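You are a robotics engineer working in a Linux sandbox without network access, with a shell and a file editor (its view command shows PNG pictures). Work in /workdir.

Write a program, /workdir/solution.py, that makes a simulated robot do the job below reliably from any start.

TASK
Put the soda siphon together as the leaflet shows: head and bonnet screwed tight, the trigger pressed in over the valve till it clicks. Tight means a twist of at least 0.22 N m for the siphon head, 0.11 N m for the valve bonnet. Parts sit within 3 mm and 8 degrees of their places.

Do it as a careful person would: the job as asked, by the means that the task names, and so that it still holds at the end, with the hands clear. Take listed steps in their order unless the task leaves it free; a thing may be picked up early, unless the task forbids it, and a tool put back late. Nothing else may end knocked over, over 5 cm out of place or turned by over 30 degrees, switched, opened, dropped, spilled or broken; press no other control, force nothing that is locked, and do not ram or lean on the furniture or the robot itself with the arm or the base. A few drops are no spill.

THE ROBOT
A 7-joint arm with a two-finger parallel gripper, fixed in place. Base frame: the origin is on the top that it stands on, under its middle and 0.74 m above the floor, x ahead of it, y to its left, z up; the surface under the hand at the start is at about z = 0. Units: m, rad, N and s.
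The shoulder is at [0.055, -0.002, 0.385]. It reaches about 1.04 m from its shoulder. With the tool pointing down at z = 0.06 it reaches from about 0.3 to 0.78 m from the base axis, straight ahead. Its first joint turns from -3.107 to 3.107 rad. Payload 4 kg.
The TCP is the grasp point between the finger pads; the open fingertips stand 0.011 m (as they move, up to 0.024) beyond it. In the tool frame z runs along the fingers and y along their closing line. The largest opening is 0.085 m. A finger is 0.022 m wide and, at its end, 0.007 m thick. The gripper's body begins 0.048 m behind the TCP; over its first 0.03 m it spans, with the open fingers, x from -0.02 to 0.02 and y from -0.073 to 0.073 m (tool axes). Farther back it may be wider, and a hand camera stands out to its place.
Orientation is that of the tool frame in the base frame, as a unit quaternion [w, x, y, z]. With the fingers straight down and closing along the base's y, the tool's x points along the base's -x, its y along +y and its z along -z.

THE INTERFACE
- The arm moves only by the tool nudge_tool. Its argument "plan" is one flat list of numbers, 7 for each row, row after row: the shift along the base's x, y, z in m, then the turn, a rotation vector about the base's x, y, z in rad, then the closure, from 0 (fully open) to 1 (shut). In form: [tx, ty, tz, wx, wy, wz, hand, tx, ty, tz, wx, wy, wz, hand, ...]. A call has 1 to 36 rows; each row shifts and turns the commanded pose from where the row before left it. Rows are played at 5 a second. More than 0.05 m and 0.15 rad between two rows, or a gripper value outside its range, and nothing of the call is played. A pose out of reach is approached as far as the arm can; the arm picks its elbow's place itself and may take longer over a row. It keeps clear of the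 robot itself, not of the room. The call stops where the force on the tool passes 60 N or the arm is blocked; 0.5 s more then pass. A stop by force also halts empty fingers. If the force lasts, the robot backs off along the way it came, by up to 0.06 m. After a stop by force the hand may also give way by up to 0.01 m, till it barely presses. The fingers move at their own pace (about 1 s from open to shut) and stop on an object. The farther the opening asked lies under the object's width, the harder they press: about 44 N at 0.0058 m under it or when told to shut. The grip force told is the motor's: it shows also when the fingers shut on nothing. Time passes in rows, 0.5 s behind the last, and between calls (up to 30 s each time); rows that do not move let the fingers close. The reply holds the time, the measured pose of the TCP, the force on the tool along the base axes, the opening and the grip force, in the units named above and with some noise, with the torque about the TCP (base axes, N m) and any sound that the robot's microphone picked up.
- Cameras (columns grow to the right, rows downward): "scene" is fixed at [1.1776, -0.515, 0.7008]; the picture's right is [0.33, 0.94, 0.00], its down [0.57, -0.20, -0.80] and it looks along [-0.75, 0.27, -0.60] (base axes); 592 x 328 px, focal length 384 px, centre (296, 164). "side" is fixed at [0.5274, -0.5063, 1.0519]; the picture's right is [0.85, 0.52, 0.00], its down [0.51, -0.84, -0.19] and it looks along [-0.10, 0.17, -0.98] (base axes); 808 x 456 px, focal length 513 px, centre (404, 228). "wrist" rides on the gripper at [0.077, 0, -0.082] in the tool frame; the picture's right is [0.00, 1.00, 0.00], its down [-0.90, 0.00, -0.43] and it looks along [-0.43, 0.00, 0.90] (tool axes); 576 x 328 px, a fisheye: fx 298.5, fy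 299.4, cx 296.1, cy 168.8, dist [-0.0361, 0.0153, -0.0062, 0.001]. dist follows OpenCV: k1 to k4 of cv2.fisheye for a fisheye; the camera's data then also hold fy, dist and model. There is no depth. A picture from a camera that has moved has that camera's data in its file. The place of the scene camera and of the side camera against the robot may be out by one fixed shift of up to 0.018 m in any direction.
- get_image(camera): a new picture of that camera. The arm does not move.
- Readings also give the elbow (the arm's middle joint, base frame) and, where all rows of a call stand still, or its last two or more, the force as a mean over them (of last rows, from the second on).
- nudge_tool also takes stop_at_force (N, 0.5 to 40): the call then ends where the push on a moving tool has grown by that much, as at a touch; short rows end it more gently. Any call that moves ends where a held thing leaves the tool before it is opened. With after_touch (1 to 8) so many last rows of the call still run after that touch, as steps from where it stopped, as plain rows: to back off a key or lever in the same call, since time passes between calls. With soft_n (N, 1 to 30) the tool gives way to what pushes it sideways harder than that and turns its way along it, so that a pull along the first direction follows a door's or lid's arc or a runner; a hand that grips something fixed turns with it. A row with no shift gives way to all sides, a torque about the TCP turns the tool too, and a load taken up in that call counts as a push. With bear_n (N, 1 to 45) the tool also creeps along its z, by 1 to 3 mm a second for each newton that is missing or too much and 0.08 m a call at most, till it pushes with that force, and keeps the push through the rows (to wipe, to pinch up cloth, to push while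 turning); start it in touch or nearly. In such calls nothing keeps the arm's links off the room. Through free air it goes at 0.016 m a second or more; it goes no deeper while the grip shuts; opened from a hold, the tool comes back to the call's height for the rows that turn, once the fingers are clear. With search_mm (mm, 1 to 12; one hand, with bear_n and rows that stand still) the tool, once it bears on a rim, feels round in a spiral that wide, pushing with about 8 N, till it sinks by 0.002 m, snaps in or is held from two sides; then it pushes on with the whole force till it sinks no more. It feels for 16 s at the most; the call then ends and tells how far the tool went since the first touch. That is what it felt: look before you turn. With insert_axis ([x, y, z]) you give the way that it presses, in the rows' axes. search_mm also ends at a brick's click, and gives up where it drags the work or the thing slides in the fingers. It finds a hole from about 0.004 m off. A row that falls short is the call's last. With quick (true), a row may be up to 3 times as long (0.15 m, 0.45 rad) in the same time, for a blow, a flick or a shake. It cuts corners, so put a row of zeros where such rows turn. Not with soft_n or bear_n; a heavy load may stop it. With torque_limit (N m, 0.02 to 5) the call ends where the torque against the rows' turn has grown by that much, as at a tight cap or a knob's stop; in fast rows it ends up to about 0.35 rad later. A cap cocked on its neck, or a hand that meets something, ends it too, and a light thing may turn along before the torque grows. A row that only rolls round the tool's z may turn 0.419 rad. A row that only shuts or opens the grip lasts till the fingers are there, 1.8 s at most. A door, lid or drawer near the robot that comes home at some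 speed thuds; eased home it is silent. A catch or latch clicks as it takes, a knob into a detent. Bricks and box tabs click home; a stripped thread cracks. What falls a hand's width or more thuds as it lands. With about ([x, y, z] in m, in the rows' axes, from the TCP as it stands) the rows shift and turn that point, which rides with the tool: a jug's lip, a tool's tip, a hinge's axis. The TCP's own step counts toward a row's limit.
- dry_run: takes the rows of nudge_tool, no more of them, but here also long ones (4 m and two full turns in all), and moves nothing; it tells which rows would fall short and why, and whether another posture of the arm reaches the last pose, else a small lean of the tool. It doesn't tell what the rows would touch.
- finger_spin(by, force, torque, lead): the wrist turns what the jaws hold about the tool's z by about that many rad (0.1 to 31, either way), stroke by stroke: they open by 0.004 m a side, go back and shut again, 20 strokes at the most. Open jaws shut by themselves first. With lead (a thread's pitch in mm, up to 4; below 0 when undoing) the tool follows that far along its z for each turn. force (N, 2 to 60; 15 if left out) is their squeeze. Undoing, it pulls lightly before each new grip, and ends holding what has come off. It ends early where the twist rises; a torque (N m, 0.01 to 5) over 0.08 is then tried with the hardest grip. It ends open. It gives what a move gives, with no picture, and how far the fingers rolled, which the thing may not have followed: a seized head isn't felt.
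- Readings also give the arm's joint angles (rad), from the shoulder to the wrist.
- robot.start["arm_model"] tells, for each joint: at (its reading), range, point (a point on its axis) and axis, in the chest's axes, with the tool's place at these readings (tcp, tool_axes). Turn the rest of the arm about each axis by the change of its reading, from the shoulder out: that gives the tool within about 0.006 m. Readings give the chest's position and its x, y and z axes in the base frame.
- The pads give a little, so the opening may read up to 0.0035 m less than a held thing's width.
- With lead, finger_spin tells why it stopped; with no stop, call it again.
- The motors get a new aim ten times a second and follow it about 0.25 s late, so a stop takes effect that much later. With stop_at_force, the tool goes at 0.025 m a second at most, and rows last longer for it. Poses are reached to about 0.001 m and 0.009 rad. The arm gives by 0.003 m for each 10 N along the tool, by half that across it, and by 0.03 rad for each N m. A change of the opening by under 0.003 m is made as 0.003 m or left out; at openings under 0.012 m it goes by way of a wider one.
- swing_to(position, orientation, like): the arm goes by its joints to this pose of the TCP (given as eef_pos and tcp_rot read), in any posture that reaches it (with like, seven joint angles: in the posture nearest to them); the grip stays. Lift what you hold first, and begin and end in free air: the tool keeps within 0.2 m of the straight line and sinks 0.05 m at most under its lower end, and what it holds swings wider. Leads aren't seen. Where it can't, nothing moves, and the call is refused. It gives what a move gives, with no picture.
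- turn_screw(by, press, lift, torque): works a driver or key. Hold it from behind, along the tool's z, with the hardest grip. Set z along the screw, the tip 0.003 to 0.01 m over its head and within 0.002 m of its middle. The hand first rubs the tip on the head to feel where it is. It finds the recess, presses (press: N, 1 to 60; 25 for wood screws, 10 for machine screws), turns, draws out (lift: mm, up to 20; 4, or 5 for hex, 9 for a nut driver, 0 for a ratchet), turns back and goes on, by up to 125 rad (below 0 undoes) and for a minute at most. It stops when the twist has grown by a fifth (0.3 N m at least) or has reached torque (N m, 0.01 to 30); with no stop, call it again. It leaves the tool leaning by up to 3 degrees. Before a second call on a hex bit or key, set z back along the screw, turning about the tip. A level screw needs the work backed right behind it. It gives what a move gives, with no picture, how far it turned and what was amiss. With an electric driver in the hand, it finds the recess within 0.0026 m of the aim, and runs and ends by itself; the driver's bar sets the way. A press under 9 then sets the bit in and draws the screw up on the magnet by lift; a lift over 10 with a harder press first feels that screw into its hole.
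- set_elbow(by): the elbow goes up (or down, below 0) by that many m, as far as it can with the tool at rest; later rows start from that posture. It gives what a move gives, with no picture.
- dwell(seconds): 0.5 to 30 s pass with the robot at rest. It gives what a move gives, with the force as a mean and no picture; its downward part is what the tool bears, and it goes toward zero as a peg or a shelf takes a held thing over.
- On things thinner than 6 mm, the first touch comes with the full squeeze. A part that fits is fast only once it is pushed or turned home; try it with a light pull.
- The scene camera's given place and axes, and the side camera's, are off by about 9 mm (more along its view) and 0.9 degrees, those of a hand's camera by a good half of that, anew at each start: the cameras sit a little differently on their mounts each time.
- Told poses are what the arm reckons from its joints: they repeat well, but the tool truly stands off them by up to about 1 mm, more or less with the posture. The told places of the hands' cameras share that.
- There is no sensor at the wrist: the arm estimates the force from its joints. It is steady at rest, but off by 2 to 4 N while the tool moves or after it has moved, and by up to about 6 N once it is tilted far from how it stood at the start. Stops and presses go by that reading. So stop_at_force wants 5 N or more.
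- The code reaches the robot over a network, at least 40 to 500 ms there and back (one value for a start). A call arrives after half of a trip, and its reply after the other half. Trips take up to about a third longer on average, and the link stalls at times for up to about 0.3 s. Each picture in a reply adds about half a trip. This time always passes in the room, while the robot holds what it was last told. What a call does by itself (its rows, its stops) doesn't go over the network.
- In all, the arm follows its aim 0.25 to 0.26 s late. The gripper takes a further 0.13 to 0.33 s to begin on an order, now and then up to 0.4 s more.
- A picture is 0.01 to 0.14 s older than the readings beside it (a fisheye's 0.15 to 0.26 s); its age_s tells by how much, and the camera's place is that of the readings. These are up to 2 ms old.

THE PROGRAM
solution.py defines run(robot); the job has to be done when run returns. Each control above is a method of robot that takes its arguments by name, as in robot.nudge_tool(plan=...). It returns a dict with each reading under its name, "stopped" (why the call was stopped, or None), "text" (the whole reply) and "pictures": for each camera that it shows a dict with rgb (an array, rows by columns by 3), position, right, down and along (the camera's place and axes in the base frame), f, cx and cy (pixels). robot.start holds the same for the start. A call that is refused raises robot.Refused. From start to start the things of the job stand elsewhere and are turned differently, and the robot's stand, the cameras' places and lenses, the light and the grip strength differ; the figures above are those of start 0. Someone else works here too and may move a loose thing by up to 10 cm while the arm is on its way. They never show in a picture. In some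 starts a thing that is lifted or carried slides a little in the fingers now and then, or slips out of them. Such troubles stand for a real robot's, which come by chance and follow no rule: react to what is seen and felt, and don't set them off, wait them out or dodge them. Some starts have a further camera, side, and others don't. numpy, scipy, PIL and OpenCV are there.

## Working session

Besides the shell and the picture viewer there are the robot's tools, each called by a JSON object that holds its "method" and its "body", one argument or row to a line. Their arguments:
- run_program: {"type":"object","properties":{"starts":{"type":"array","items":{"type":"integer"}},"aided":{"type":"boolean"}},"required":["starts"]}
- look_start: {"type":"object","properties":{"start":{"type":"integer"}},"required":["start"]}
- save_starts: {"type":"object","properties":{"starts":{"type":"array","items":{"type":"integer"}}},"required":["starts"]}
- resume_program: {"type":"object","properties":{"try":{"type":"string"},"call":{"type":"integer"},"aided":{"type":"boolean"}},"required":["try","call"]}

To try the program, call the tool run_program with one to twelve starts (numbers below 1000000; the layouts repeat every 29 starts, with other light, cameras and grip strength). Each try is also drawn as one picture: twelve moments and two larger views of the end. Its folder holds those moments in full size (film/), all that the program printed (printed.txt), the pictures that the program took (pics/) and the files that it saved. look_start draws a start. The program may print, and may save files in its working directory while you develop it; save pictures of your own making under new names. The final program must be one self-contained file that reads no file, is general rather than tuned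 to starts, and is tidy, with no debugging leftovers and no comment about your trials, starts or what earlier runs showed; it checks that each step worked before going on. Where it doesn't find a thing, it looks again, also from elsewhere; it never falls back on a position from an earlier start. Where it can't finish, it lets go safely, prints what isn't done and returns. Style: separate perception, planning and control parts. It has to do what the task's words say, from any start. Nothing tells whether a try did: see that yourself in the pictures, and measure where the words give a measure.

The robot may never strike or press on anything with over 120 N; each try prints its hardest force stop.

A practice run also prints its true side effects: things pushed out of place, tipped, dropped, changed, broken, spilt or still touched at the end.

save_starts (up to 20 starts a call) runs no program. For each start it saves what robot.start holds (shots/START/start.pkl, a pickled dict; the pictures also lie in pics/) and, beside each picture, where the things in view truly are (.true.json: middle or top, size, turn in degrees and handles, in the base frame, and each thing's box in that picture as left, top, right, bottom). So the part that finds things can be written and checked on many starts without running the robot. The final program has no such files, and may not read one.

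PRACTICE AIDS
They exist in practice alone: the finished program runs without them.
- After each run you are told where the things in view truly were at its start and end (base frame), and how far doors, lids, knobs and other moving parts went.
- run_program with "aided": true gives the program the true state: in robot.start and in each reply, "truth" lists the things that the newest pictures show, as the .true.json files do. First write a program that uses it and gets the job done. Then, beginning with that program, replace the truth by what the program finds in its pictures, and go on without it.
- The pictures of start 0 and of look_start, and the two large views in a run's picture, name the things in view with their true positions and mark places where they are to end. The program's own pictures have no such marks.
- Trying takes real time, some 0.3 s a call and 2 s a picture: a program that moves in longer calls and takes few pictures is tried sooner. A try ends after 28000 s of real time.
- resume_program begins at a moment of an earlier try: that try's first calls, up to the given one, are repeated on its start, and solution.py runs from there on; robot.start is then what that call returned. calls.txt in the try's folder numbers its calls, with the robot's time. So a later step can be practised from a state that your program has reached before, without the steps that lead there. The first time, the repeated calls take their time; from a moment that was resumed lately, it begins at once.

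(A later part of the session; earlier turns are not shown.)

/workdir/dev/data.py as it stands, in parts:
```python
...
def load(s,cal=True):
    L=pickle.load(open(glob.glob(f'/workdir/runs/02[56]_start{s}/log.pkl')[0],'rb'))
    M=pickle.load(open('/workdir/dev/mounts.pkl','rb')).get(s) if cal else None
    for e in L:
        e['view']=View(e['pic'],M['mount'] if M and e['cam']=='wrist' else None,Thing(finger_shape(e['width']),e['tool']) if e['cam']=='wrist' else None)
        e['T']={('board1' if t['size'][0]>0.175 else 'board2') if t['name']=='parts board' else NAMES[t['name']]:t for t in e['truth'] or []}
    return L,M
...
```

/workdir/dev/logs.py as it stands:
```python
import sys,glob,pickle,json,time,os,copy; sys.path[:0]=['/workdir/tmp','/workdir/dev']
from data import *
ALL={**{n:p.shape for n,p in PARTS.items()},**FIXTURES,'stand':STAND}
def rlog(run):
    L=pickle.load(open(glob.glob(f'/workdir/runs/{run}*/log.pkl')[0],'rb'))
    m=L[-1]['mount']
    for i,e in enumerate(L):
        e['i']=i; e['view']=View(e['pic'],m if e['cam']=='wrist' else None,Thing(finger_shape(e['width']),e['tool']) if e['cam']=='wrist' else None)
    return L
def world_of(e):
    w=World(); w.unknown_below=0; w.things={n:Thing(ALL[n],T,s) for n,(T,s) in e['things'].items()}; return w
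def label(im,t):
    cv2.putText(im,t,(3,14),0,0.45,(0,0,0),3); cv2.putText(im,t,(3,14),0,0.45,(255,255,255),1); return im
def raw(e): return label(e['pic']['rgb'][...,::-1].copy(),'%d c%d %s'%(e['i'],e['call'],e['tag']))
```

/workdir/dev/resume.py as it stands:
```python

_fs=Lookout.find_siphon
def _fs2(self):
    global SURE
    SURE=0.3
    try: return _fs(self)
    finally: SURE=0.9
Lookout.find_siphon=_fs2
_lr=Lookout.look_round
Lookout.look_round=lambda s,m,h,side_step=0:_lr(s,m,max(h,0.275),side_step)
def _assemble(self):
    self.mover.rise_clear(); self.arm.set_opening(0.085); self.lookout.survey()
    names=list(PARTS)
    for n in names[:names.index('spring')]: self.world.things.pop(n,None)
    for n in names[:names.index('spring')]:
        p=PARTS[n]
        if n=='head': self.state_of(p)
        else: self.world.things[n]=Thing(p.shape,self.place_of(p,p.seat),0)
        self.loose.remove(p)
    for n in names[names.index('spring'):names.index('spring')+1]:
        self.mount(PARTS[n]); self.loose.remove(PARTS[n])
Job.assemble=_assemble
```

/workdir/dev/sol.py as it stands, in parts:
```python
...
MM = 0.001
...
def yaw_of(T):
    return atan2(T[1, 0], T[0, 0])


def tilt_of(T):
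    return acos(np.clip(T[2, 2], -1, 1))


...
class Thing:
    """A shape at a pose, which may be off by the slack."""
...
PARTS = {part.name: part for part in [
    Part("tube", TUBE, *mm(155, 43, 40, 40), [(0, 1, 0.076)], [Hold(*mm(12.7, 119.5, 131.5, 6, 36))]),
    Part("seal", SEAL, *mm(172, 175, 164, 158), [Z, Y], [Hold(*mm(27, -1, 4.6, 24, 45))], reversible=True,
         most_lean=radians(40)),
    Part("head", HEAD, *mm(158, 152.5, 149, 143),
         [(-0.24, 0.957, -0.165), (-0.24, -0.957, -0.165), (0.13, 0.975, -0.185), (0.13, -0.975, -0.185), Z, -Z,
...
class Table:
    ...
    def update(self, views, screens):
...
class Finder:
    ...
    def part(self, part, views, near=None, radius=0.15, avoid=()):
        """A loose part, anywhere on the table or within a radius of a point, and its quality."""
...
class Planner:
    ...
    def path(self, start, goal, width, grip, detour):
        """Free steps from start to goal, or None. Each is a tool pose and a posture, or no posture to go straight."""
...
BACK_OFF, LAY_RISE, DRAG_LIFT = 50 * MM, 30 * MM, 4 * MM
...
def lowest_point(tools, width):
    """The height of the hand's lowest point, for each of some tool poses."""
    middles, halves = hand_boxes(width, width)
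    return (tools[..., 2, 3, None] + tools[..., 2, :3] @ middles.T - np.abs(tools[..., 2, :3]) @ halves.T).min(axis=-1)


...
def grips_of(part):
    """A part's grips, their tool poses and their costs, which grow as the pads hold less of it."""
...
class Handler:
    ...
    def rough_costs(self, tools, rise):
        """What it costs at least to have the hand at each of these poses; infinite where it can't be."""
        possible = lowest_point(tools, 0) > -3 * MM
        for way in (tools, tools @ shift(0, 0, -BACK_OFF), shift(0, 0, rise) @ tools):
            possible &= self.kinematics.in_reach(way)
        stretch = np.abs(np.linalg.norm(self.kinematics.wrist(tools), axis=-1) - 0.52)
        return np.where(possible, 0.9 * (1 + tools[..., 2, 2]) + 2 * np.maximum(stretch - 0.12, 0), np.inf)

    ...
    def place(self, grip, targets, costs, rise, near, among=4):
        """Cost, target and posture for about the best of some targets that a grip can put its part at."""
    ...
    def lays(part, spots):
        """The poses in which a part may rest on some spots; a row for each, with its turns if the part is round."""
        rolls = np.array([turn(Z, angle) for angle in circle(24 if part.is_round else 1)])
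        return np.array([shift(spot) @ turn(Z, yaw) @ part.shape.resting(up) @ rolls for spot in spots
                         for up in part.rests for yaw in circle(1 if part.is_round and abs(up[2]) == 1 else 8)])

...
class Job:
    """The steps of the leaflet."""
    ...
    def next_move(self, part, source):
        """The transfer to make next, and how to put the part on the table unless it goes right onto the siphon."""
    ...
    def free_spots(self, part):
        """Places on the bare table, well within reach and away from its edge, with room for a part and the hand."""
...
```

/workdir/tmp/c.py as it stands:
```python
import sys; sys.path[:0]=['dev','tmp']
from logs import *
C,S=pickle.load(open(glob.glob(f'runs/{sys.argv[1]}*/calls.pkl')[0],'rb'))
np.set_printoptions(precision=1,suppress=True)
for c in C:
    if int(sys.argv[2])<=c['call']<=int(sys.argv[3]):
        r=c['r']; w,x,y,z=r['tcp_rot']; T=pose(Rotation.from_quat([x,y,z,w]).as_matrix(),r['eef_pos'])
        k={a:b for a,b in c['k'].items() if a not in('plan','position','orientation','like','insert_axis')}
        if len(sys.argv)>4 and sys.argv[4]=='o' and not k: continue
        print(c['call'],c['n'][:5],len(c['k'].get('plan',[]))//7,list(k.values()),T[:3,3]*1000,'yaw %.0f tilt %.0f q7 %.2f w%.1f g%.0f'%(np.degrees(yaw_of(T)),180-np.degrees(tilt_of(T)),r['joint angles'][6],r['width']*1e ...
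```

View /workdir/tmp/m1.png

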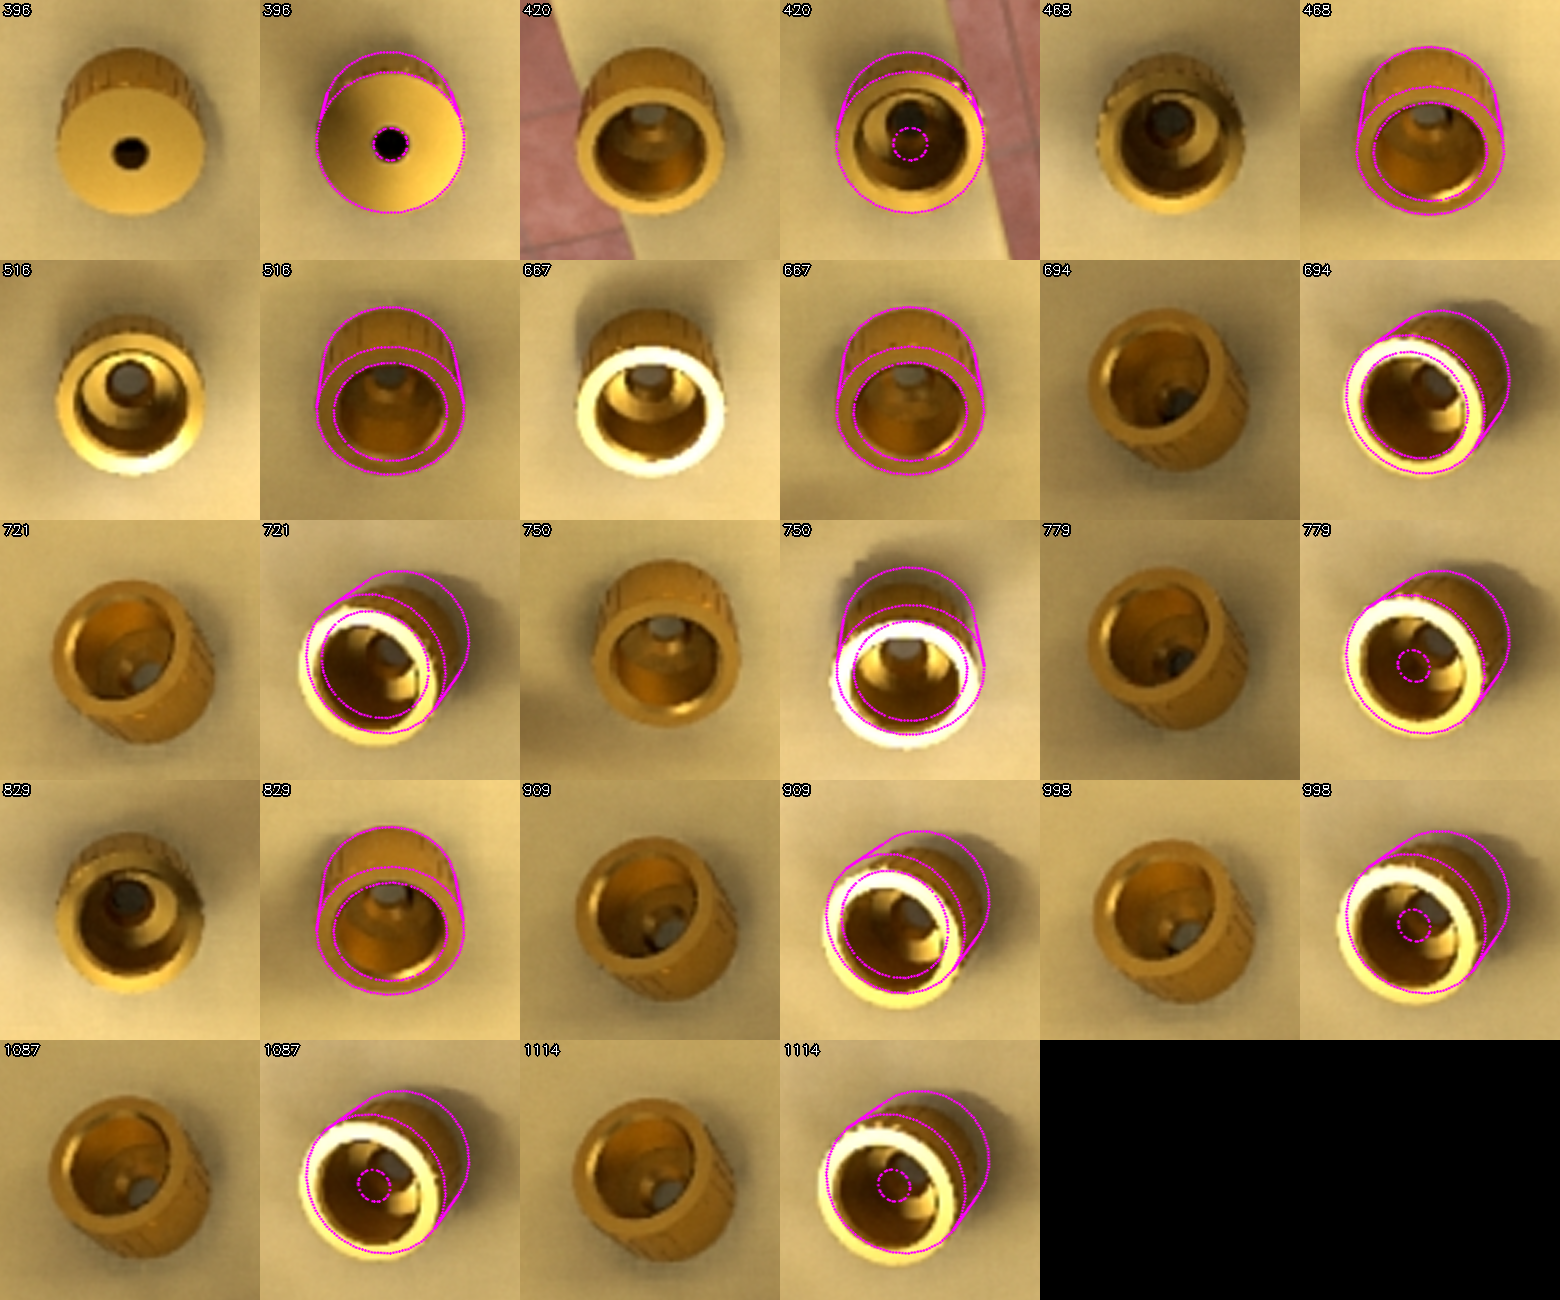

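```bash
cd /workdir && export OMP_NUM_THREADS=1; sed -n '243,260p' runs/038_start57/trace.txt | cut -c1-200; python tmp/c.py 038_start57 668 692; grep -n "trigger" runs/038_start57/trace.txt | grep -v "held\|drift" | cut -c1-150 | head -40; grep stopover runs/038_start57/trace.txt | tail -20
```

```text
[667 1673s] note bonnet q1.29 n2 err[  0.8  -1.2 -30.1] tilt 180/180 (old)
[667 1673s] locate bonnet at [ 144.8 -521.2   10.9]
[667 1673s] transfer bonnet NONE
[667 1673s] transfer bonnet a135 back0 up2 tilt45 g0.4 c7.1
[667 1673s] stopover up [-0.  0. -1.] cpu 7
[673 1697s] confirm q1.44 err[  1.1  -1.  -30.1] tilt 180/180 (old)
[677 1705s] pick w31.9 f33
[682 1711s] held bonnet moved [ 0.1 -0.   0.1] rot [-0.6 -0.3 -0.2] e0.60 err[ 0.3  0.1 -0.2] tilt 179/180
[694 1731s] note bonnet q1.21 n2 err[  0.2   0.6 -30.1] tilt 180/180 (old)
[694 1731s] locate bonnet at [ 321.2 -270.4   10.9]
[694 1731s] transfer bonnet NONE
[694 1731s] transfer bonnet a135 back0 up2 tilt45 g0.4 c7.1
[694 1731s] stopover up [-0.  0. -1.]
[700 1745s] confirm q1.38 err[  0.3   0.3 -30.1] tilt 180/180 (old)
[704 1753s] pick w31.9 f34
[708 1757s] held bonnet moved [ 0.1 -0.4  0.1] rot [0.  0.1 0. ] e0.61 err[ 0.3  0.2 -0.5] tilt 180/180
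[721 1779s] note bonnet q0.79 n2 err[  2.4   2.3 -30.1] tilt 180/180 (old)
[727 1795s] note bonnet q1.23 n3 err[  0.4  -0.  -30.1] tilt 0/180 (old)
668 nudge 1 [] [ 149.9 -517.9  103.5] yaw -150 tilt 11 q7 -0.93 w50.4 g0 [-1.3, 0.0, -0.3] 0.16 
669 swing 0 [] [ 149.5 -517.5  120.1] yaw -150 tilt 11 q7 -0.94 w50.4 g0 [-0.4, -1.2, -1.0] 0.21 
670 swing 0 [] [ 126.9 -504.7  108.2] yaw -74 tilt 28 q7 0.77 w50.4 g0 [-0.4, -0.1, 0.2] 0.06 
671 swing 0 [] [ 100.2 -521.9  120.1] yaw 1 tilt 45 q7 2.46 w50.4 g0 [0.4, -1.3, 2.4] 0.32 
672 swing 0 [] [ 100.7 -522.    60.8] yaw 2 tilt 45 q7 2.53 w50.4 g0 [0.2, -0.7, 2.9] 0.15 
674 nudge 2 [] [ 108.3 -522.    54.2] yaw 2 tilt 45 q7 2.53 w50.4 g0 [-0.2, -2.9, 1.4] 0.43 
675 nudge 10 [6] [ 136.1 -521.1   26.9] yaw 2 tilt 45 q7 2.55 w50.4 g0 [0.4, -1.6, 2.2] 0.36 
676 nudge 1 [] [ 135.9 -521.2   27.1] yaw 2 tilt 45 q7 2.55 w31.9 g34 [0.4, -1.6, 2.5] 0.37 
677 nudge 4 [] [ 135.9 -520.7   56.5] yaw 2 tilt 45 q7 2.52 w31.9 g33 [0.5, -2.2, 0.8] 0.29 
678 swing 0 [] [ 136.4 -520.7  120.1] yaw 2 tilt 45 q7 2.45 w31.9 g33 [0.9, -2.8, 0.7] 0.34 
679 swing 0 [] [ 225.3 -398.4  120.5] yaw 21 tilt 45 q7 2.49 w31.9 g33 [1.0, -1.7, 2.4] 0.34 
680 swing 0 [] [ 315.4 -276.6  119.5] yaw 45 tilt 45 q7 2.49 w31.9 g33 [0.9, -1.6, -0.3] 0.22 
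681 swing 0 [] [ 314.7 -277.6   57. ] yaw 45 tilt 45 q7 2.54 w31.9 g33 [1.3, -1.5, 1.0] 0.3 
683 nudge 2 [] [ 314.8 -277.4   56.6] yaw 44 tilt 45 q7 2.54 w31.9 g33 [0.9, -0.7, 1.0] 0.21 
684 nudge 16 [6] [ 314.8 -276.7   27.3] yaw 44 tilt 45 q7 2.56 w31.9 g33 [0.0, -0.5, 3.4] 0.33 
685 nudge 1 [] [ 314.3 -277.8   26.8] yaw 44 tilt 45 q7 2.55 w39.9 g0 [1.2, -0.9, 0.9] 0.34 
686 nudge 6 [] [ 289.2 -303.4   61.9] yaw 44 tilt 45 q7 2.52 w39.9 g0 [1.2, -1.3, 0.6] 0.28 
687 swing 0 [] [ 288.9 -303.5  120.2] yaw 44 tilt 45 q7 2.47 w39.9 g0 [1.8, -1.4, 0.4] 0.32 
688 swing 0 [] [ 256.4 -311.7  119.8] yaw 3 tilt 43 q7 2.25 w39.9 g0 [0.4, 0.1, 0.8] 0.24 
689 swing 0 [] [ 256.  -312.2   62.5] yaw 4 tilt 43 q7 2.32 w39.9 g0 [1.1, -0.6, 1.9] 0.23 
691 swing 0 [] [ 256.2 -312.5  120.1] yaw 4 tilt 43 q7 2.24 w39.9 g0 [0.1, -0.6, 0.5] 0.13 
692 swing 0 [] [ 345.  -296.6  119.8] yaw 73 tilt 20 q7 1.78 w39.9 g0 [-1.2, 1.0, -1.3] 0.13 
434:[1173 2887s] note trigger q1.33 n2 err[-0.  -1.3 -0.5] tilt 90/90 yaw 64/64 (old)
435:[1173 2887s] locate trigger at [ 482.  -549.3   18.5]
436:[1173 2887s] transfer trigger a90 back4 up0 tilt0 g0.2 c2.7
439:[1188 2922s] INJECTED drop trigger [ 298.6 -481.4  224.6]
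441:[1194 2931s]     inspect:trigger swing  [ 278.2 -564.9  268.3] F [-0.4, -0.3, 1.6] tz 0.18 w19.9 ['heard: thud']
442:[1196 2935s] on_siphon trigger q-0.97 NONE
443:[1200 2945s] on_siphon trigger q-0.86 NONE
444:[1200 2945s] state_of trigger loose
445:[1200 2945s] note trigger q-1.00 n0 -
446:[1205 2962s] note trigger q1.46 n2 err[-80.7 -45.6 -14.6] tilt 91/90 yaw 146/64 (old)
447:[1212 2978s] note trigger q1.45 n2 err[-82.4 -45.8 -12.5] tilt 90/90 yaw 146/64 (old)
448:[1212 2978s] locate trigger at [ 399.6 -593.8    6.5]
449:[1212 2978s] transfer trigger NONE
450:[1212 2978s] transfer trigger a80 back4 up0 tilt10 g1.2 c8.1
455:[1237 3039s] note trigger q1.46 n2 err[-80.9 201.5 -12.5] tilt 90/90 yaw -90/64 (old)
456:[1237 3039s] locate trigger at [ 401.1 -346.5    6.5]
457:[1237 3039s] transfer trigger NONE
458:[1237 3039s] transfer trigger a80 back4 up0 tilt10 g1.2 c7.5
465:[1265 3098s] note trigger q1.42 n2 err[-81.8 201.1 -12.5] tilt 90/90 yaw -90/64 (old)
466:[1265 3098s] locate trigger at [ 400.2 -346.9    6.5]
467:[1265 3098s] transfer trigger NONE
468:[1265 3098s] transfer trigger a80 back4 up0 tilt10 g1.2 c7.6
474:[1293 3155s] note trigger q1.43 n2 err[-81.3 200.7 -12.5] tilt 90/90 yaw -90/64 (old)
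475:[1293 3155s] locate trigger at [ 400.7 -347.3    6.5]
476:[1293 3155s] transfer trigger NONE
477:[1293 3155s] transfer trigger a80 back4 up0 tilt10 g1.2 c7.5
482:[1319 3212s] note trigger q1.44 n2 err[-81.4 201.4 -12.5] tilt 90/90 yaw -90/64 (old)
483:[1319 3212s] locate trigger at [ 400.6 -346.6    6.5]
484:[1319 3212s] transfer trigger NONE
485:[1319 3212s] transfer trigger a80 back4 up0 tilt10 g1.2 c7.6
491:[1345 3269s] note trigger q1.44 n2 err[-81.6 201.3 -12.5] tilt 90/90 yaw -90/64 (old)
492:[1345 3269s] locate trigger at [ 400.4 -346.7    6.5]
493:[1345 3269s] transfer trigger NONE
494:[1345 3269s] transfer trigger a80 back4 up0 tilt10 g1.2 c7.6
499:[1371 3325s] note trigger q1.44 n2 err[-81.1 201.8 -12.5] tilt 90/90 yaw -90/64 (old)
500:[1371 3325s] locate trigger at [ 400.9 -346.2    6.5]
501:[1371 3325s] transfer trigger NONE
502:[1371 3325s] transfer trigger a80 back4 up0 tilt10 g1.2 c7.5
508:[1399 3383s] note trigger q1.41 n2 err[-81.1 201.2 -12.5] tilt 90/90 yaw -91/64 (old)
509:[1399 3383s] locate trigger at [ 400.9 -346.8    6.5]
[2165 4998s] stopover up [ 0. -1.  0.]
[2193 5057s] stopover up [ 0. -1.  0.]
[2219 5113s] stopover up [ 0. -1.  0.]
[2249 5172s] stopover up [ 0. -1.  0.]
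[2277 5230s] stopover up [ 0. -1.  0.]
[2303 5286s] stopover up [ 0. -1.  0.]
[2333 5345s] stopover up [ 0. -1.  0.]
[2361 5403s] stopover up [ 0. -1.  0.]
[2387 5459s] stopover up [ 0. -1.  0.]
[2413 5516s] stopover up [ 0. -1.  0.]
[2441 5574s] stopover up [ 0. -1.  0.]
[2469 5633s] stopover up [ 0. -1.  0.]
[2497 5691s] stopover up [ 0. -1.  0.]
[2523 5748s] stopover up [ 0. -1.  0.]
[2549 5804s] stopover up [ 0. -1.  0.]
[2575 5861s] stopover up [ 0. -1.  0.]
[2603 5920s] stopover up [ 0. -1.  0.]
[2631 5978s] stopover up [ 0. -1.  0.]
[2659 6036s] stopover up [ 0. -1.  0.]
[2687 6094s] stopover up [ 0. -1.  0.]
```

```bash
cd /workdir && cat tmp/p1.py tmp/p2.py tmp/s2.sh; cat dev/mkresume.py
```

```text
import sys; sys.path[:0]=['dev','tmp']
from data import *
BJ=json.load(open('dev/bottles.json'))
for p in PARTS.values():
    t0=time.time(); g=grips_of(p); 
def setup(s):
    st=TR.start(s); w=World(); w.unknown_below=0; kin=Kinematics(st); pl=Planner(kin,w); h=Handler(pl); T=TR.truth(s)
    bx,by,byaw=BJ[str(s)]; B=shift(bx,by,0)@turn(Z,radians(byaw))
    w.things['bottle']=Thing(BOTTLE,B); w.things['holder']=Thing(HOLDER,B); w.things['leaflet']=Thing(LEAFLET,B@shift(0,0.28,0),0.004); w.wall=(B[:3,1],B[:3,1]@B[:3,3]+0.45)
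    for n,t in T.items():
        n=NAMES.get(n,n)
        if n in SH: P=tpose(n,t,SH[n]); w.things[n]=Thing(SH[n],shift(0,0,max(0,-SH[n].lowest(P)))@P)
        elif n!='bottle': P=tpose(n,t,FX[n]); P[2,3]=0; w.things[FN.get(n,n)]=Thing(FX[n],P)
    return st,w,pl,h,B
if __name__=='__main__':
  for s in map(int,sys.argv[1].split(',')):
    st,w,pl,h,B=setup(s); q=pl.posture([shift(B[0,3],B[1,3],.3)@turn(X,pi)],np.array(st['joint angles']))[1]; out=[]
    for n,p in PARTS.items():
        t0=time.time(); S=B@shift(-.0318*(n=='trigger'),0,p.release); targets=[S@turn(Z,a) for a in (circle(24) if n!='trigger' else [0])]; rise=p.entry-p.release+.012
        if n in w.things:
            src=w.things[n].pose; tr=h.transfer(p,src,targets,0,rise,q); tag=''
            if not tr:
                tr=h.stopover(p,src,[apply(B,[x,-.13,0]) for x in (-.13,.13)],targets,rise,q); tag='*'
            out.append(f"{n[:4]}{tag} "+(f"a{np.degrees(tr.grip.style[0]):.0f} b{tr.grip.style[1]*1e3:.0f} t{np.degrees(pi-tilt_of(tr.source@tr.grip.tool)):.0f} g{tr.grip.cost:.1f} c{tr.cost:.1f}" if tr else 'NONE')+f' {time.time()-t0:.0f}s')
        w.things[n]=Thing(p.shape,B@shift(-.0318*(n=='trigger'),0,p.seat),0)
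    print(s,' | '.join(out),flush=True)
# dropped poses: is there a way to take the part?
import sys; sys.path[:0]=['dev','tmp']
from p1 import *
import pickle
def touch(w,p,T):
    pts=apply(T,p.shape.points); best=(-1,None,None)
    for n,t in w.things.items():
        if n==p.name or distance(t.middle,T[:3,3])>t.shape.radius+0.15: continue
        loc=apply(inverse(t.pose),pts)
        for s in t.shape.solids:
            d=s.depth(loc); i=d.argmax()
            if d[i]>best[0]: best=(d[i],n,t.pose[:3,:3]@s.normals[(s.offsets-loc[i]@s.normals.T).argmin()])
    return best
def sample(w,p,B,rng,mode):
    for _ in range(200):
        up=p.rests[rng.integers(len(p.rests))] if mode=='any' else [u for u in p.rests if abs(u[2])<.5][rng.integers(1 if p.is_round else 2)]
        if p.name=='seal': up=Z
        T=shift(apply(B,[rng.uniform(-.35,.35),rng.uniform(-.22,.15),0]))@turn(Z,rng.uniform(0,7))@p.shape.resting(up)
        if touch(w,p,T)[0]>-0.003 or hypot(*T[:2,3])<.2: continue
        if mode=='any': return T,'-'
        d=heading(rng.uniform(0,7))
        for k in range(100):
            g,n,nor=touch(w,p,T)
            if g>-0.0004: break
            T=shift(d*min(.01,max(-g*.8,.0003)))@T
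        if g<-0.0004 or n in PARTS or abs(nor[2])>.7: continue
        if mode=='flush':
            nor=unit(nor*[1,1,0]); ax=unit(T[:3,2]*[1,1,0]); want=np.cross(Z,nor); want*=np.sign(want@ax)
            if p.name!='seal': T=shift(nor*.06)@turned(T,rotvec_onto(ax,want),apply(T,p.shape.middle))
            if touch(w,p,T)[0]>0: continue
            for k in range(40):
                g,n2,_=touch(w,p,T)
                if g>-0.0004: break
                T=shift(-nor*max(-g*.8,.0003))@T
            if g<-0.0004 or n2!=n: continue
        return T,n
    return None,None
if __name__=='__main__':
  for s in map(int,sys.argv[1].split(',')):
    st,w,pl,h,B=setup(s); q=pl.posture([shift(B[0,3],B[1,3],.3)@turn(X,pi)],np.array(st['joint angles']))[1]
    for n,t in w.things.items():
        if n in BOARDS: t.slack=.002
        if n in PARTS: t.slack=.003
    for k,(n,p) in enumerate(PARTS.items()):
        S=B@shift(-.0318*(n=='trigger'),0,p.release); targets=[S@turn(Z,a) for a in (circle(24) if n!='trigger' else [0])]; rise=p.entry-p.release+.01
        if n=='trigger':
            yaw=atan2(B[1,3],B[0,3])+pi; H=shift(*B[:2,3],0)@turn(Z,yaw); w.things['head'].pose=H@shift(0,0,.143); targets=[H@shift(-.0321,0,p.release)]
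        for mode in sys.argv[3].split(',') if n in sys.argv[2].split(',') or sys.argv[2]=='all' else []:
            rng=np.random.default_rng([s,k,len(mode)]); src,by=sample(w,p,B,rng,mode)
            if src is None: continue
            t0=time.time(); w.things[n]=Thing(p.shape,src,.003)
            tr=h.transfer(p,src,targets,0,rise,q); tag='direct'
            if not tr:
                spots=[x for x in (apply(B,[x,y,0]) for y in(-.13,.1,-.18) for x in (-.13,.13,0)) if .36<hypot(*x[:2])<.68 and w.box_clearance(shift(x),np.zeros((1,3)),np.array([[0,0,.2]]),(n,),.1)>.04][:3]
                tr=h.stopover(p,src,spots,targets,rise,q); tag='via'
            if not tr:
                t1=time.time(); tr=h.dragging(p,src,q)
                if tr:
                    print(s,n,mode,by.replace(' ','_'),f"drag lean{np.degrees(tr.grip.style[0]):.0f} w{tr.grip.hold.width*1e3:.0f} g{tr.grip.cost:.1f} c{tr.cost:.1f} d{distance(tr.target[:3,3],src[:3,3])*1e3:.0f} r{hypot(*src[:2,3]):.2f} {time.time()-t1:.0f}s",flush=True); continue
            print(s,n,mode,by.replace(' ','_'),(f"{tag} h{p.holds.index(tr.grip.hold)} a{np.degrees(tr.grip.style[0]):.0f} b{tr.grip.style[1]*1e3:.0f} u{tr.grip.style[2]*1e3:.0f} t{np.degrees(pi-tilt_of(tr.source@tr.grip.tool)):.0f} g{tr.grip.cost:.1f} c{tr.cost:.1f}" if tr else 'NONE')+f' r{hypot(*src[:2,3]):.2f} {time.time()-t0:.0f}s',flush=True)
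        w.things[n]=Thing(p.shape,B@shift(-.0318*(n=='trigger'),0,p.seat),0)
awk '{k=$2" "$4; n[k]++; if($5=="NONE")f[k]++} END{for(k in n)print k,f[k]+0"/"n[k]}' $1 | sort | awk '{a[$1]=a[$1]"  "$2" "$3} END{for(k in a)print k":"a[k]}' | sort
# usage: mkresume.py RUN CALL PART [at]  -> dev/resume.py (development only)
import sys,pickle,base64,zlib; sys.path[:0]=['/workdir/dev','/workdir/tmp']
import numpy as np
run,call,part=sys.argv[1],int(sys.argv[2]),sys.argv[3]
L=pickle.load(open(f'/workdir/runs/{run}/log.pkl','rb')); C,S=pickle.load(open(f'/workdir/runs/{run}/calls.pkl','rb'))
e=[e for e in L if e['call']>call][0]
st=dict(things=e['things'],mount=e['mount'],wall=e['wall'],bench=e['bench'],outline=e['outline'],start={k:S[k] for k in('arm_model','chest axes','chest position')})
open('/workdir/dev/resume.py','w').write(f'''
import base64
_ST=pickle.loads(base64.b64decode({base64.b64encode(pickle.dumps(st))!r}))
_K=Kinematics.__init__
Kinematics.__init__=lambda s,start:_K(s,_ST['start'])
def _assemble(self):
    w=self.world; ALL={{**{{n:p.shape for n,p in PARTS.items()}},**FIXTURES,'stand':STAND}}
    w.things={{n:Thing(ALL[n],T,s) for n,(T,s) in _ST['things'].items()}}; w.wall=_ST['wall']; w.unknown_below=0; w.table.outline=_ST['outline']
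    cv2.fillConvexPoly(w.table.bare.view(np.uint8),((_ST['outline'][:,0]-w.table.CORNER)/w.table.CELL).astype(np.int32),1)
    self.lookout.mount=_ST['mount']; self.lookout.bench=_ST['bench']
    names=list(PARTS); self.loose=[PARTS[n] for n in names[names.index({part!r}):]]; part=self.loose[0]
    if {len(sys.argv)>4}:
        bring=self.bring; first=[1]
        def once(p,seen):
            if first: first.pop(); return
            return bring(p,seen)
        self.bring=once
    self.mount(part)
Job.assemble=_assemble
''')
```

```bash
cd /workdir && export OMP_NUM_THREADS=1; cat > tmp/jobof.py <<'EOF'
import sys; sys.path[:0]=['dev','tmp']
from logs import *
class Fake:
    class Refused(Exception): pass
def job_of(run,call,name,L=None):
    L=L or rlog(run); C,S=pickle.load(open(f'/workdir/runs/{run}/calls.pkl','rb')); e=[e for e in L if e['call']>call][0]
    r=Fake(); r.start=dict(S,pictures={}); j=Job(r); w=j.world; w.things=world_of(e).things; w.unknown_below=0; w.wall=e['wall']
    w.table.update([x['view'] for x in L[:14]],[w.things['leaflet']]); w.table.outline=e['outline']; j.lookout.bench=e['bench']
    j.arm.reading=[c for c in C if c['call']<=call][-1]['r']; names=list(PARTS); j.loose=[PARTS[n] for n in names[names.index(name):]]
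    return j
def show(tr): return 'h%d a%.0f b%.0f u%.0f t%.0f/%.0f g%.1f c%.1f -> %s up %s yaw %.0f'%(tr.grip.part.holds.index(tr.grip.hold) if tr.grip.hold in tr.grip.part.holds else 9,np.degrees(tr.grip.style[0]),tr.grip.style[1]*1e3,tr.grip.style[2]*1e3 if len(tr.grip.style)>2 else 0,np.degrees(pi-tilt_of(tr.source@tr.grip.tool)),np.degrees(pi-tilt_of(tr.target@tr.grip.tool)),tr.grip.cost,tr.cost,(tr.target[:2,3]*1e3).round(),tr.target[2,:3].round(1),np.degrees(yaw_of(tr.target)))
def chain(j,name,most=5,verbose=True):
    p=PARTS[name]; out=[]
    for k in range(most):
        t0=time.process_time()
        try: tr,put=j.next_move(p,j.world.things[name].pose)
        except Setback as s: out.append('NONE'); break
        out.append(('' if put is None else put.__name__+' ')+show(tr)+' %.0fs'%(time.process_time()-t0))
        if put is None: break
        j.world.things[name]=Thing(p.shape,tr.target,3*MM)
    if verbose: print('\n'.join(out))
    return out
if __name__=='__main__':
    chain(job_of(sys.argv[1],int(sys.argv[2]),sys.argv[3]),sys.argv[3],3)
EOF
python tmp/jobof.py 038_start57 694 bonnet; python tmp/jobof.py 038_start57 1212 trigger
cat > /tmp/d.py <<'EOF'
import sys; sys.path[:0]=['dev','tmp']
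from jobof import *
j=job_of('038_start57',694,'bonnet'); p=PARTS['bonnet']; h=j.handler
print(j.free_spots(p))
tf=h.transfer
def t(part,source,targets,costs,rise,near,**k):
    if len(targets)>30: print(np.c_[np.array(targets)[::24,2,2],costs[::24]].T)
    return tf(part,source,targets,costs,rise,near,**k)
h.transfer=t
pf=h.place
def pl(grip,targets,costs,rise,near,*a):
    r=pf(grip,targets,costs,rise,near,*a)
    if len(targets)>30: print(np.array(grip.style[:4])*[57.3,1e3,1e3,1],r and (r[0],r[1][2,2]))
    return r
h.place=pl
chain(j,'bonnet',1)
EOF
python /tmp/d.py
```

```text
lay_down h0 a135 b0 u2 t45/45 g0.4 c7.1 -> [ 321. -271.] up [-0.  0. -1.] yaw 30 8s
lay_down h0 a135 b0 u2 t45/45 g0.4 c7.0 -> [ 321. -271.] up [-0.  0. -1.] yaw 30 5s
lay_down h0 a135 b0 u2 t45/45 g0.4 c7.0 -> [ 321. -271.] up [-0.  0. -1.] yaw 30 4s
lay_down h0 a108 b4 u5 t18/72 g0.3 c7.3 -> [ 319. -269.] up [ 0.  0. -1.] yaw 135 3s
lay_down h0 a165 b0 u2 t15/15 g0.0 c5.7 -> [ 228. -313.] up [ 0.  0. -1.] yaw 135 2s
lay_down h0 a150 b8 u0 t30/60 g0.6 c6.3 -> [ 291. -297.] up [0. 1. 0.] yaw 135 2s
[array([ 0.14, -0.52,  0.  ]), array([ 0.32, -0.27,  0.  ]), array([ 0.41, -0.35,  0.  ])]
[[ 1.   -1.    0.    0.    0.    0.    0.    0.    0.    0.    1.   -1.    0.    0.    0.    0.    0.    0.    0.    0.    1.   -1.    0.    0.    0.    0.    0.    0.    0.    0.  ]
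 [ 1.27  5.07  2.65  2.57  2.35  2.35  2.49  2.37  2.35  2.54  1.31  5.07  2.35  2.35  2.35  2.35  2.55  2.86  2.54  2.35  1.27  5.07  2.46  2.59  2.53  2.35  2.36  2.65  2.36  2.35]]
[135.01   0.     2.     3.14] (np.float64(5.830162163073246), np.float64(-1.0))
[135.01   0.     2.     3.14] (np.float64(5.840063116063987), np.float64(-1.0))
[135.01   0.     2.     3.14] (np.float64(5.879621885031896), np.float64(-1.0))
[135.01   0.     2.     3.14] (np.float64(5.624369841255553), np.float64(-1.0))
[135.01   0.     2.     3.14] (np.float64(5.66655292221706), np.float64(-1.0))
lay_down h0 a135 b0 u2 t45/45 g0.4 c7.1 -> [ 321. -271.] up [-0.  0. -1.] yaw 30 8s
```

```bash
cd /workdir && export OMP_NUM_THREADS=1; cat > /tmp/d.py <<'EOF'
import sys; sys.path[:0]=['dev','tmp']
from jobof import *
j=job_of('038_start57',694,'bonnet'); p=PARTS['bonnet']; h=j.handler
grips,tools,gc=grips_of(p); seen=set(); lays=h.lays(p,j.free_spots(p)[1:2])[2:].reshape(-1,4,4); src=j.world.things['bonnet'].pose
for g in grips:
    if g.style not in seen and g.style[0]>1.6 and g.style[3]>0:
        seen.add(g.style); T=lays@g.tool; r=h.rough_costs(T,LAY_RISE); pl=h.place(g,lays,0,LAY_RISE,j.arm.joints)
        print(np.array(g.style[:3])*[57.3,1e3,1e3],'g%.2f'%g.cost,'pick low %.1f'%(lowest_point(src@g.tool,.032)*1e3),'lay low %.1f'%(lowest_point(T,.032).max()*1e3),r.min(),pl and pl[0],g.is_free)
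EOF
python /tmp/d.py
```

```text
[100.01  -8.     0.  ] g-0.04 pick low -26.0 lay low -0.2 0.013673022289822534 0.5784757728271469 True
[100.01  -8.     2.  ] g0.20 pick low -24.0 lay low -0.2 0.013673022289822534 0.5765998417894561 True
[100.01  -8.     5.  ] g0.58 pick low -21.0 lay low -0.2 0.013673022289822534 0.5737763334527012 True
[100.01  -4.     0.  ] g0.04 pick low -26.0 lay low 3.8 0.013673022289822534 0.2782310990316328 True
[100.01  -4.     2.  ] g0.28 pick low -24.0 lay low 3.8 0.013673022289822534 0.2763512435193674 True
[100.01  -4.     5.  ] g0.66 pick low -21.0 lay low 3.8 0.013673022289822534 0.27352188812218126 True
[100.01   0.     0.  ] g0.12 pick low -26.0 lay low 7.8 0.013673022289822534 0.2792983705251946 True
[100.01   0.     2.  ] g0.36 pick low -24.0 lay low 7.8 0.013673022289822534 0.2774146161639772 True
[100.01   0.     5.  ] g0.74 pick low -21.0 lay low 7.8 0.013673022289822534 0.2745794521999162 True
[100.01   2.     0.  ] g0.16 pick low -26.0 lay low 9.8 0.013673022289822534 0.2456334844706044 True
[100.01   2.     2.  ] g0.40 pick low -24.0 lay low 9.8 0.013673022289822534 0.24480431720257362 True
[100.01   2.     5.  ] g0.78 pick low -21.0 lay low 9.8 0.013673022289822534 0.2435521284527054 True
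[100.01   2.    11.  ] g1.58 pick low -15.0 lay low 9.8 0.013673022289822534 0.26938456550789636 True
[100.01   4.     0.  ] g0.53 pick low -26.0 lay low 11.8 0.013673022289822534 0.24418028997443866 True
[100.01   4.     2.  ] g0.78 pick low -24.0 lay low 11.8 0.013673022289822534 0.24335468153038456 True
[100.01   4.     5.  ] g1.18 pick low -21.0 lay low 11.8 0.013673022289822534 0.24210789770991145 True
[108.01  -8.     0.  ] g0.12 pick low -10.2 lay low -2.0 0.04404913533534354 0.9312914123804084 True
[108.01  -8.     2.  ] g0.36 pick low -8.2 lay low -2.0 0.04404913533534354 0.930137527111984 True
[108.01  -8.     5.  ] g0.74 pick low -5.2 lay low -2.0 0.04404913533534354 0.9284088635777494 True
[108.01  -4.     0.  ] g0.12 pick low -10.2 lay low 2.0 0.04404913533534354 0.30753048399370436 True
[108.01  -4.     2.  ] g0.40 pick low -8.2 lay low 2.0 0.04404913533534354 0.30638650433755055 True
[108.01  -4.     5.  ] g0.78 pick low -5.2 lay low 2.0 0.04404913533534354 0.3046725549971612 True
[108.01   0.     0.  ] g0.12 pick low -10.2 lay low 6.0 0.04404913533534354 0.3051552689786521 True
[108.01   0.     2.  ] g0.40 pick low -8.2 lay low 6.0 0.04404913533534354 0.30402129767045494 True
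[108.01   0.     5.  ] g0.78 pick low -5.2 lay low 6.0 0.04404913533534354 0.3023222128016439 True
[108.01   2.     0.  ] g0.18 pick low -10.2 lay low 8.0 0.04404913533534354 0.3039602524243782 True
[108.01   2.     2.  ] g0.42 pick low -8.2 lay low 8.0 0.04404913533534354 0.3028313227296311 True
[108.01   2.     5.  ] g0.80 pick low -5.2 lay low 8.0 0.04404913533534354 0.3011397248527501 True
[108.01   2.    11.  ] g1.60 pick low 0.8 lay low 8.0 0.04404913533534354 0.29776200987309553 True
[108.01   4.     0.  ] g0.74 pick low -10.2 lay low 10.0 0.04404913533534354 0.30276035006853186 True
[108.01   4.     2.  ] g1.00 pick low -8.2 lay low 10.0 0.04404913533534354 0.3016364863511262 True
[108.01   4.     5.  ] g1.39 pick low -5.2 lay low 10.0 0.04404913533534354 0.299952411094041 True
[108.01   6.     0.  ] g1.50 pick low -10.2 lay low 12.0 0.04404913533534354 0.30155560249908603 True
[120.01  -8.     0.  ] g0.32 pick low -0.0 lay low -4.7 inf None True
[120.01  -8.     2.  ] g0.60 pick low 2.0 lay low -4.7 inf None True
[120.01  -8.     5.  ] g0.98 pick low 5.0 lay low -4.7 inf None True
[120.01  -4.     0.  ] g0.24 pick low -0.0 lay low -0.7 0.12057713659520801 0.8735347594454849 True
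[120.01  -4.     2.  ] g0.48 pick low 2.0 lay low -0.7 0.12057713659520801 0.8757539913557645 True
[120.01  -4.     5.  ] g0.86 pick low 5.0 lay low -0.7 0.12057713659520801 0.8791041382458867 True
[120.01   0.     0.  ] g0.12 pick low -0.0 lay low 3.3 0.12057713659520801 0.4845995197423515 True
[120.01   0.     2.  ] g0.40 pick low 2.0 lay low 3.3 0.12057713659520801 0.486820972695468 True
[120.01   0.     5.  ] g0.78 pick low 5.0 lay low 3.3 0.12057713659520801 0.4901743470679719 True
[120.01   2.     0.  ] g0.30 pick low -0.0 lay low 5.3 0.12057713659520801 0.4839933089619417 True
[120.01   2.     2.  ] g0.56 pick low 2.0 lay low 5.3 0.12057713659520801 0.4862158925212963 True
[120.01   2.     5.  ] g0.95 pick low 5.0 lay low 5.3 0.12057713659520801 0.4895709123399902 True
[120.01   4.     0.  ] g0.76 pick low -0.0 lay low 7.3 0.12057713659520801 0.4833952344294151 True
[120.01   4.     2.  ] g1.03 pick low 2.0 lay low 7.3 0.12057713659520801 0.4856189616123896 True
[120.01   4.     5.  ] g1.42 pick low 5.0 lay low 7.3 0.12057713659520801 0.4889756474531156 True
[120.01   6.     0.  ] g1.23 pick low -0.0 lay low 9.3 0.12057713659520801 0.48280530337906724 True
[120.01   6.     2.  ] g1.49 pick low 2.0 lay low 9.3 0.12057713659520801 0.48503018693082134 True
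[135.01  -8.     0.  ] g0.60 pick low -0.0 lay low -7.4 inf None True
[135.01  -8.     2.  ] g0.84 pick low 2.0 lay low -7.4 inf None True
[135.01  -4.     0.  ] g0.32 pick low -0.0 lay low -3.4 inf None True
[135.01  -4.     2.  ] g0.56 pick low 2.0 lay low -3.4 inf None True
[135.01  -4.     5.  ] g0.94 pick low 5.0 lay low -3.4 inf None True
[135.01   0.     0.  ] g0.10 pick low -0.0 lay low 0.6 0.263603896933512 None True
[135.01   0.     2.  ] g0.36 pick low 2.0 lay low 0.6 0.263603896933512 None True
[135.01   0.     5.  ] g0.75 pick low 5.0 lay low 0.6 0.263603896933512 None True
[135.01   2.     0.  ] g0.40 pick low -0.0 lay low 2.6 0.263603896933512 1.113527820848144 True
[135.01   2.     2.  ] g0.66 pick low 2.0 lay low 2.6 0.263603896933512 1.116280196436076 True
[135.01   2.     5.  ] g1.05 pick low 5.0 lay low 2.6 0.263603896933512 1.1204527681530514 True
[135.01   4.     0.  ] g0.70 pick low -0.0 lay low 4.6 0.263603896933512 0.8157157002619827 True
[135.01   4.     2.  ] g0.96 pick low 2.0 lay low 4.6 0.263603896933512 0.8184667235743939 True
[135.01   4.     5.  ] g1.35 pick low 5.0 lay low 4.6 0.263603896933512 0.822637085233614 True
[135.01   6.     0.  ] g1.00 pick low -0.0 lay low 6.6 0.263603896933512 0.8149061472860484 True
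[135.01   6.     2.  ] g1.26 pick low 2.0 lay low 6.6 0.263603896933512 0.8176558792546573 True
[135.01   8.     0.  ] g1.30 pick low -0.0 lay low 8.6 0.263603896933512 0.8141058427232997 True
[135.01   8.     2.  ] g1.56 pick low 2.0 lay low 8.6 0.263603896933512 0.8168543433706126 True
[150.01   0.     0.  ] g0.32 pick low -0.0 lay low -29.7 inf None True
[150.01   0.     2.  ] g0.58 pick low 2.0 lay low -29.7 inf None True
[150.01   0.     5.  ] g0.97 pick low 5.0 lay low -29.7 inf None True
[150.01   2.     0.  ] g0.53 pick low -0.0 lay low -27.7 inf None True
[150.01   2.     2.  ] g0.78 pick low 2.0 lay low -27.7 inf None True
[150.01   2.     5.  ] g1.18 pick low 5.0 lay low -27.7 inf None True
[150.01   4.     0.  ] g0.74 pick low -0.0 lay low -25.7 inf None True
[150.01   4.     2.  ] g0.99 pick low 2.0 lay low -25.7 inf None True
[150.01   4.     5.  ] g1.38 pick low 5.0 lay low -25.7 inf None True
[150.01   6.     0.  ] g0.94 pick low -0.0 lay low -23.7 inf None True
[150.01   6.     2.  ] g1.20 pick low 2.0 lay low -23.7 inf None True
[150.01   6.     5.  ] g1.59 pick low 5.0 lay low -23.7 inf None True
[150.01   8.     0.  ] g1.14 pick low -0.0 lay low -21.7 inf None True
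[150.01   8.     2.  ] g1.41 pick low 2.0 lay low -21.7 inf None True
[165.01   0.     0.  ] g0.27 pick low -0.0 lay low -46.3 inf None True
[165.01   0.     2.  ] g0.52 pick low 2.0 lay low -46.3 inf None True
[165.01   0.     5.  ] g0.90 pick low 5.0 lay low -46.3 inf None True
[180.01   0.     0.  ] g0.04 pick low -0.0 lay low -39.9 inf None True
[180.01   0.     2.  ] g0.28 pick low 2.0 lay low -39.9 inf None True
[180.01   0.     5.  ] g0.66 pick low 5.0 lay low -39.9 inf None True
[180.01   0.    11.  ] g1.46 pick low 11.0 lay low -39.9 inf None True
```

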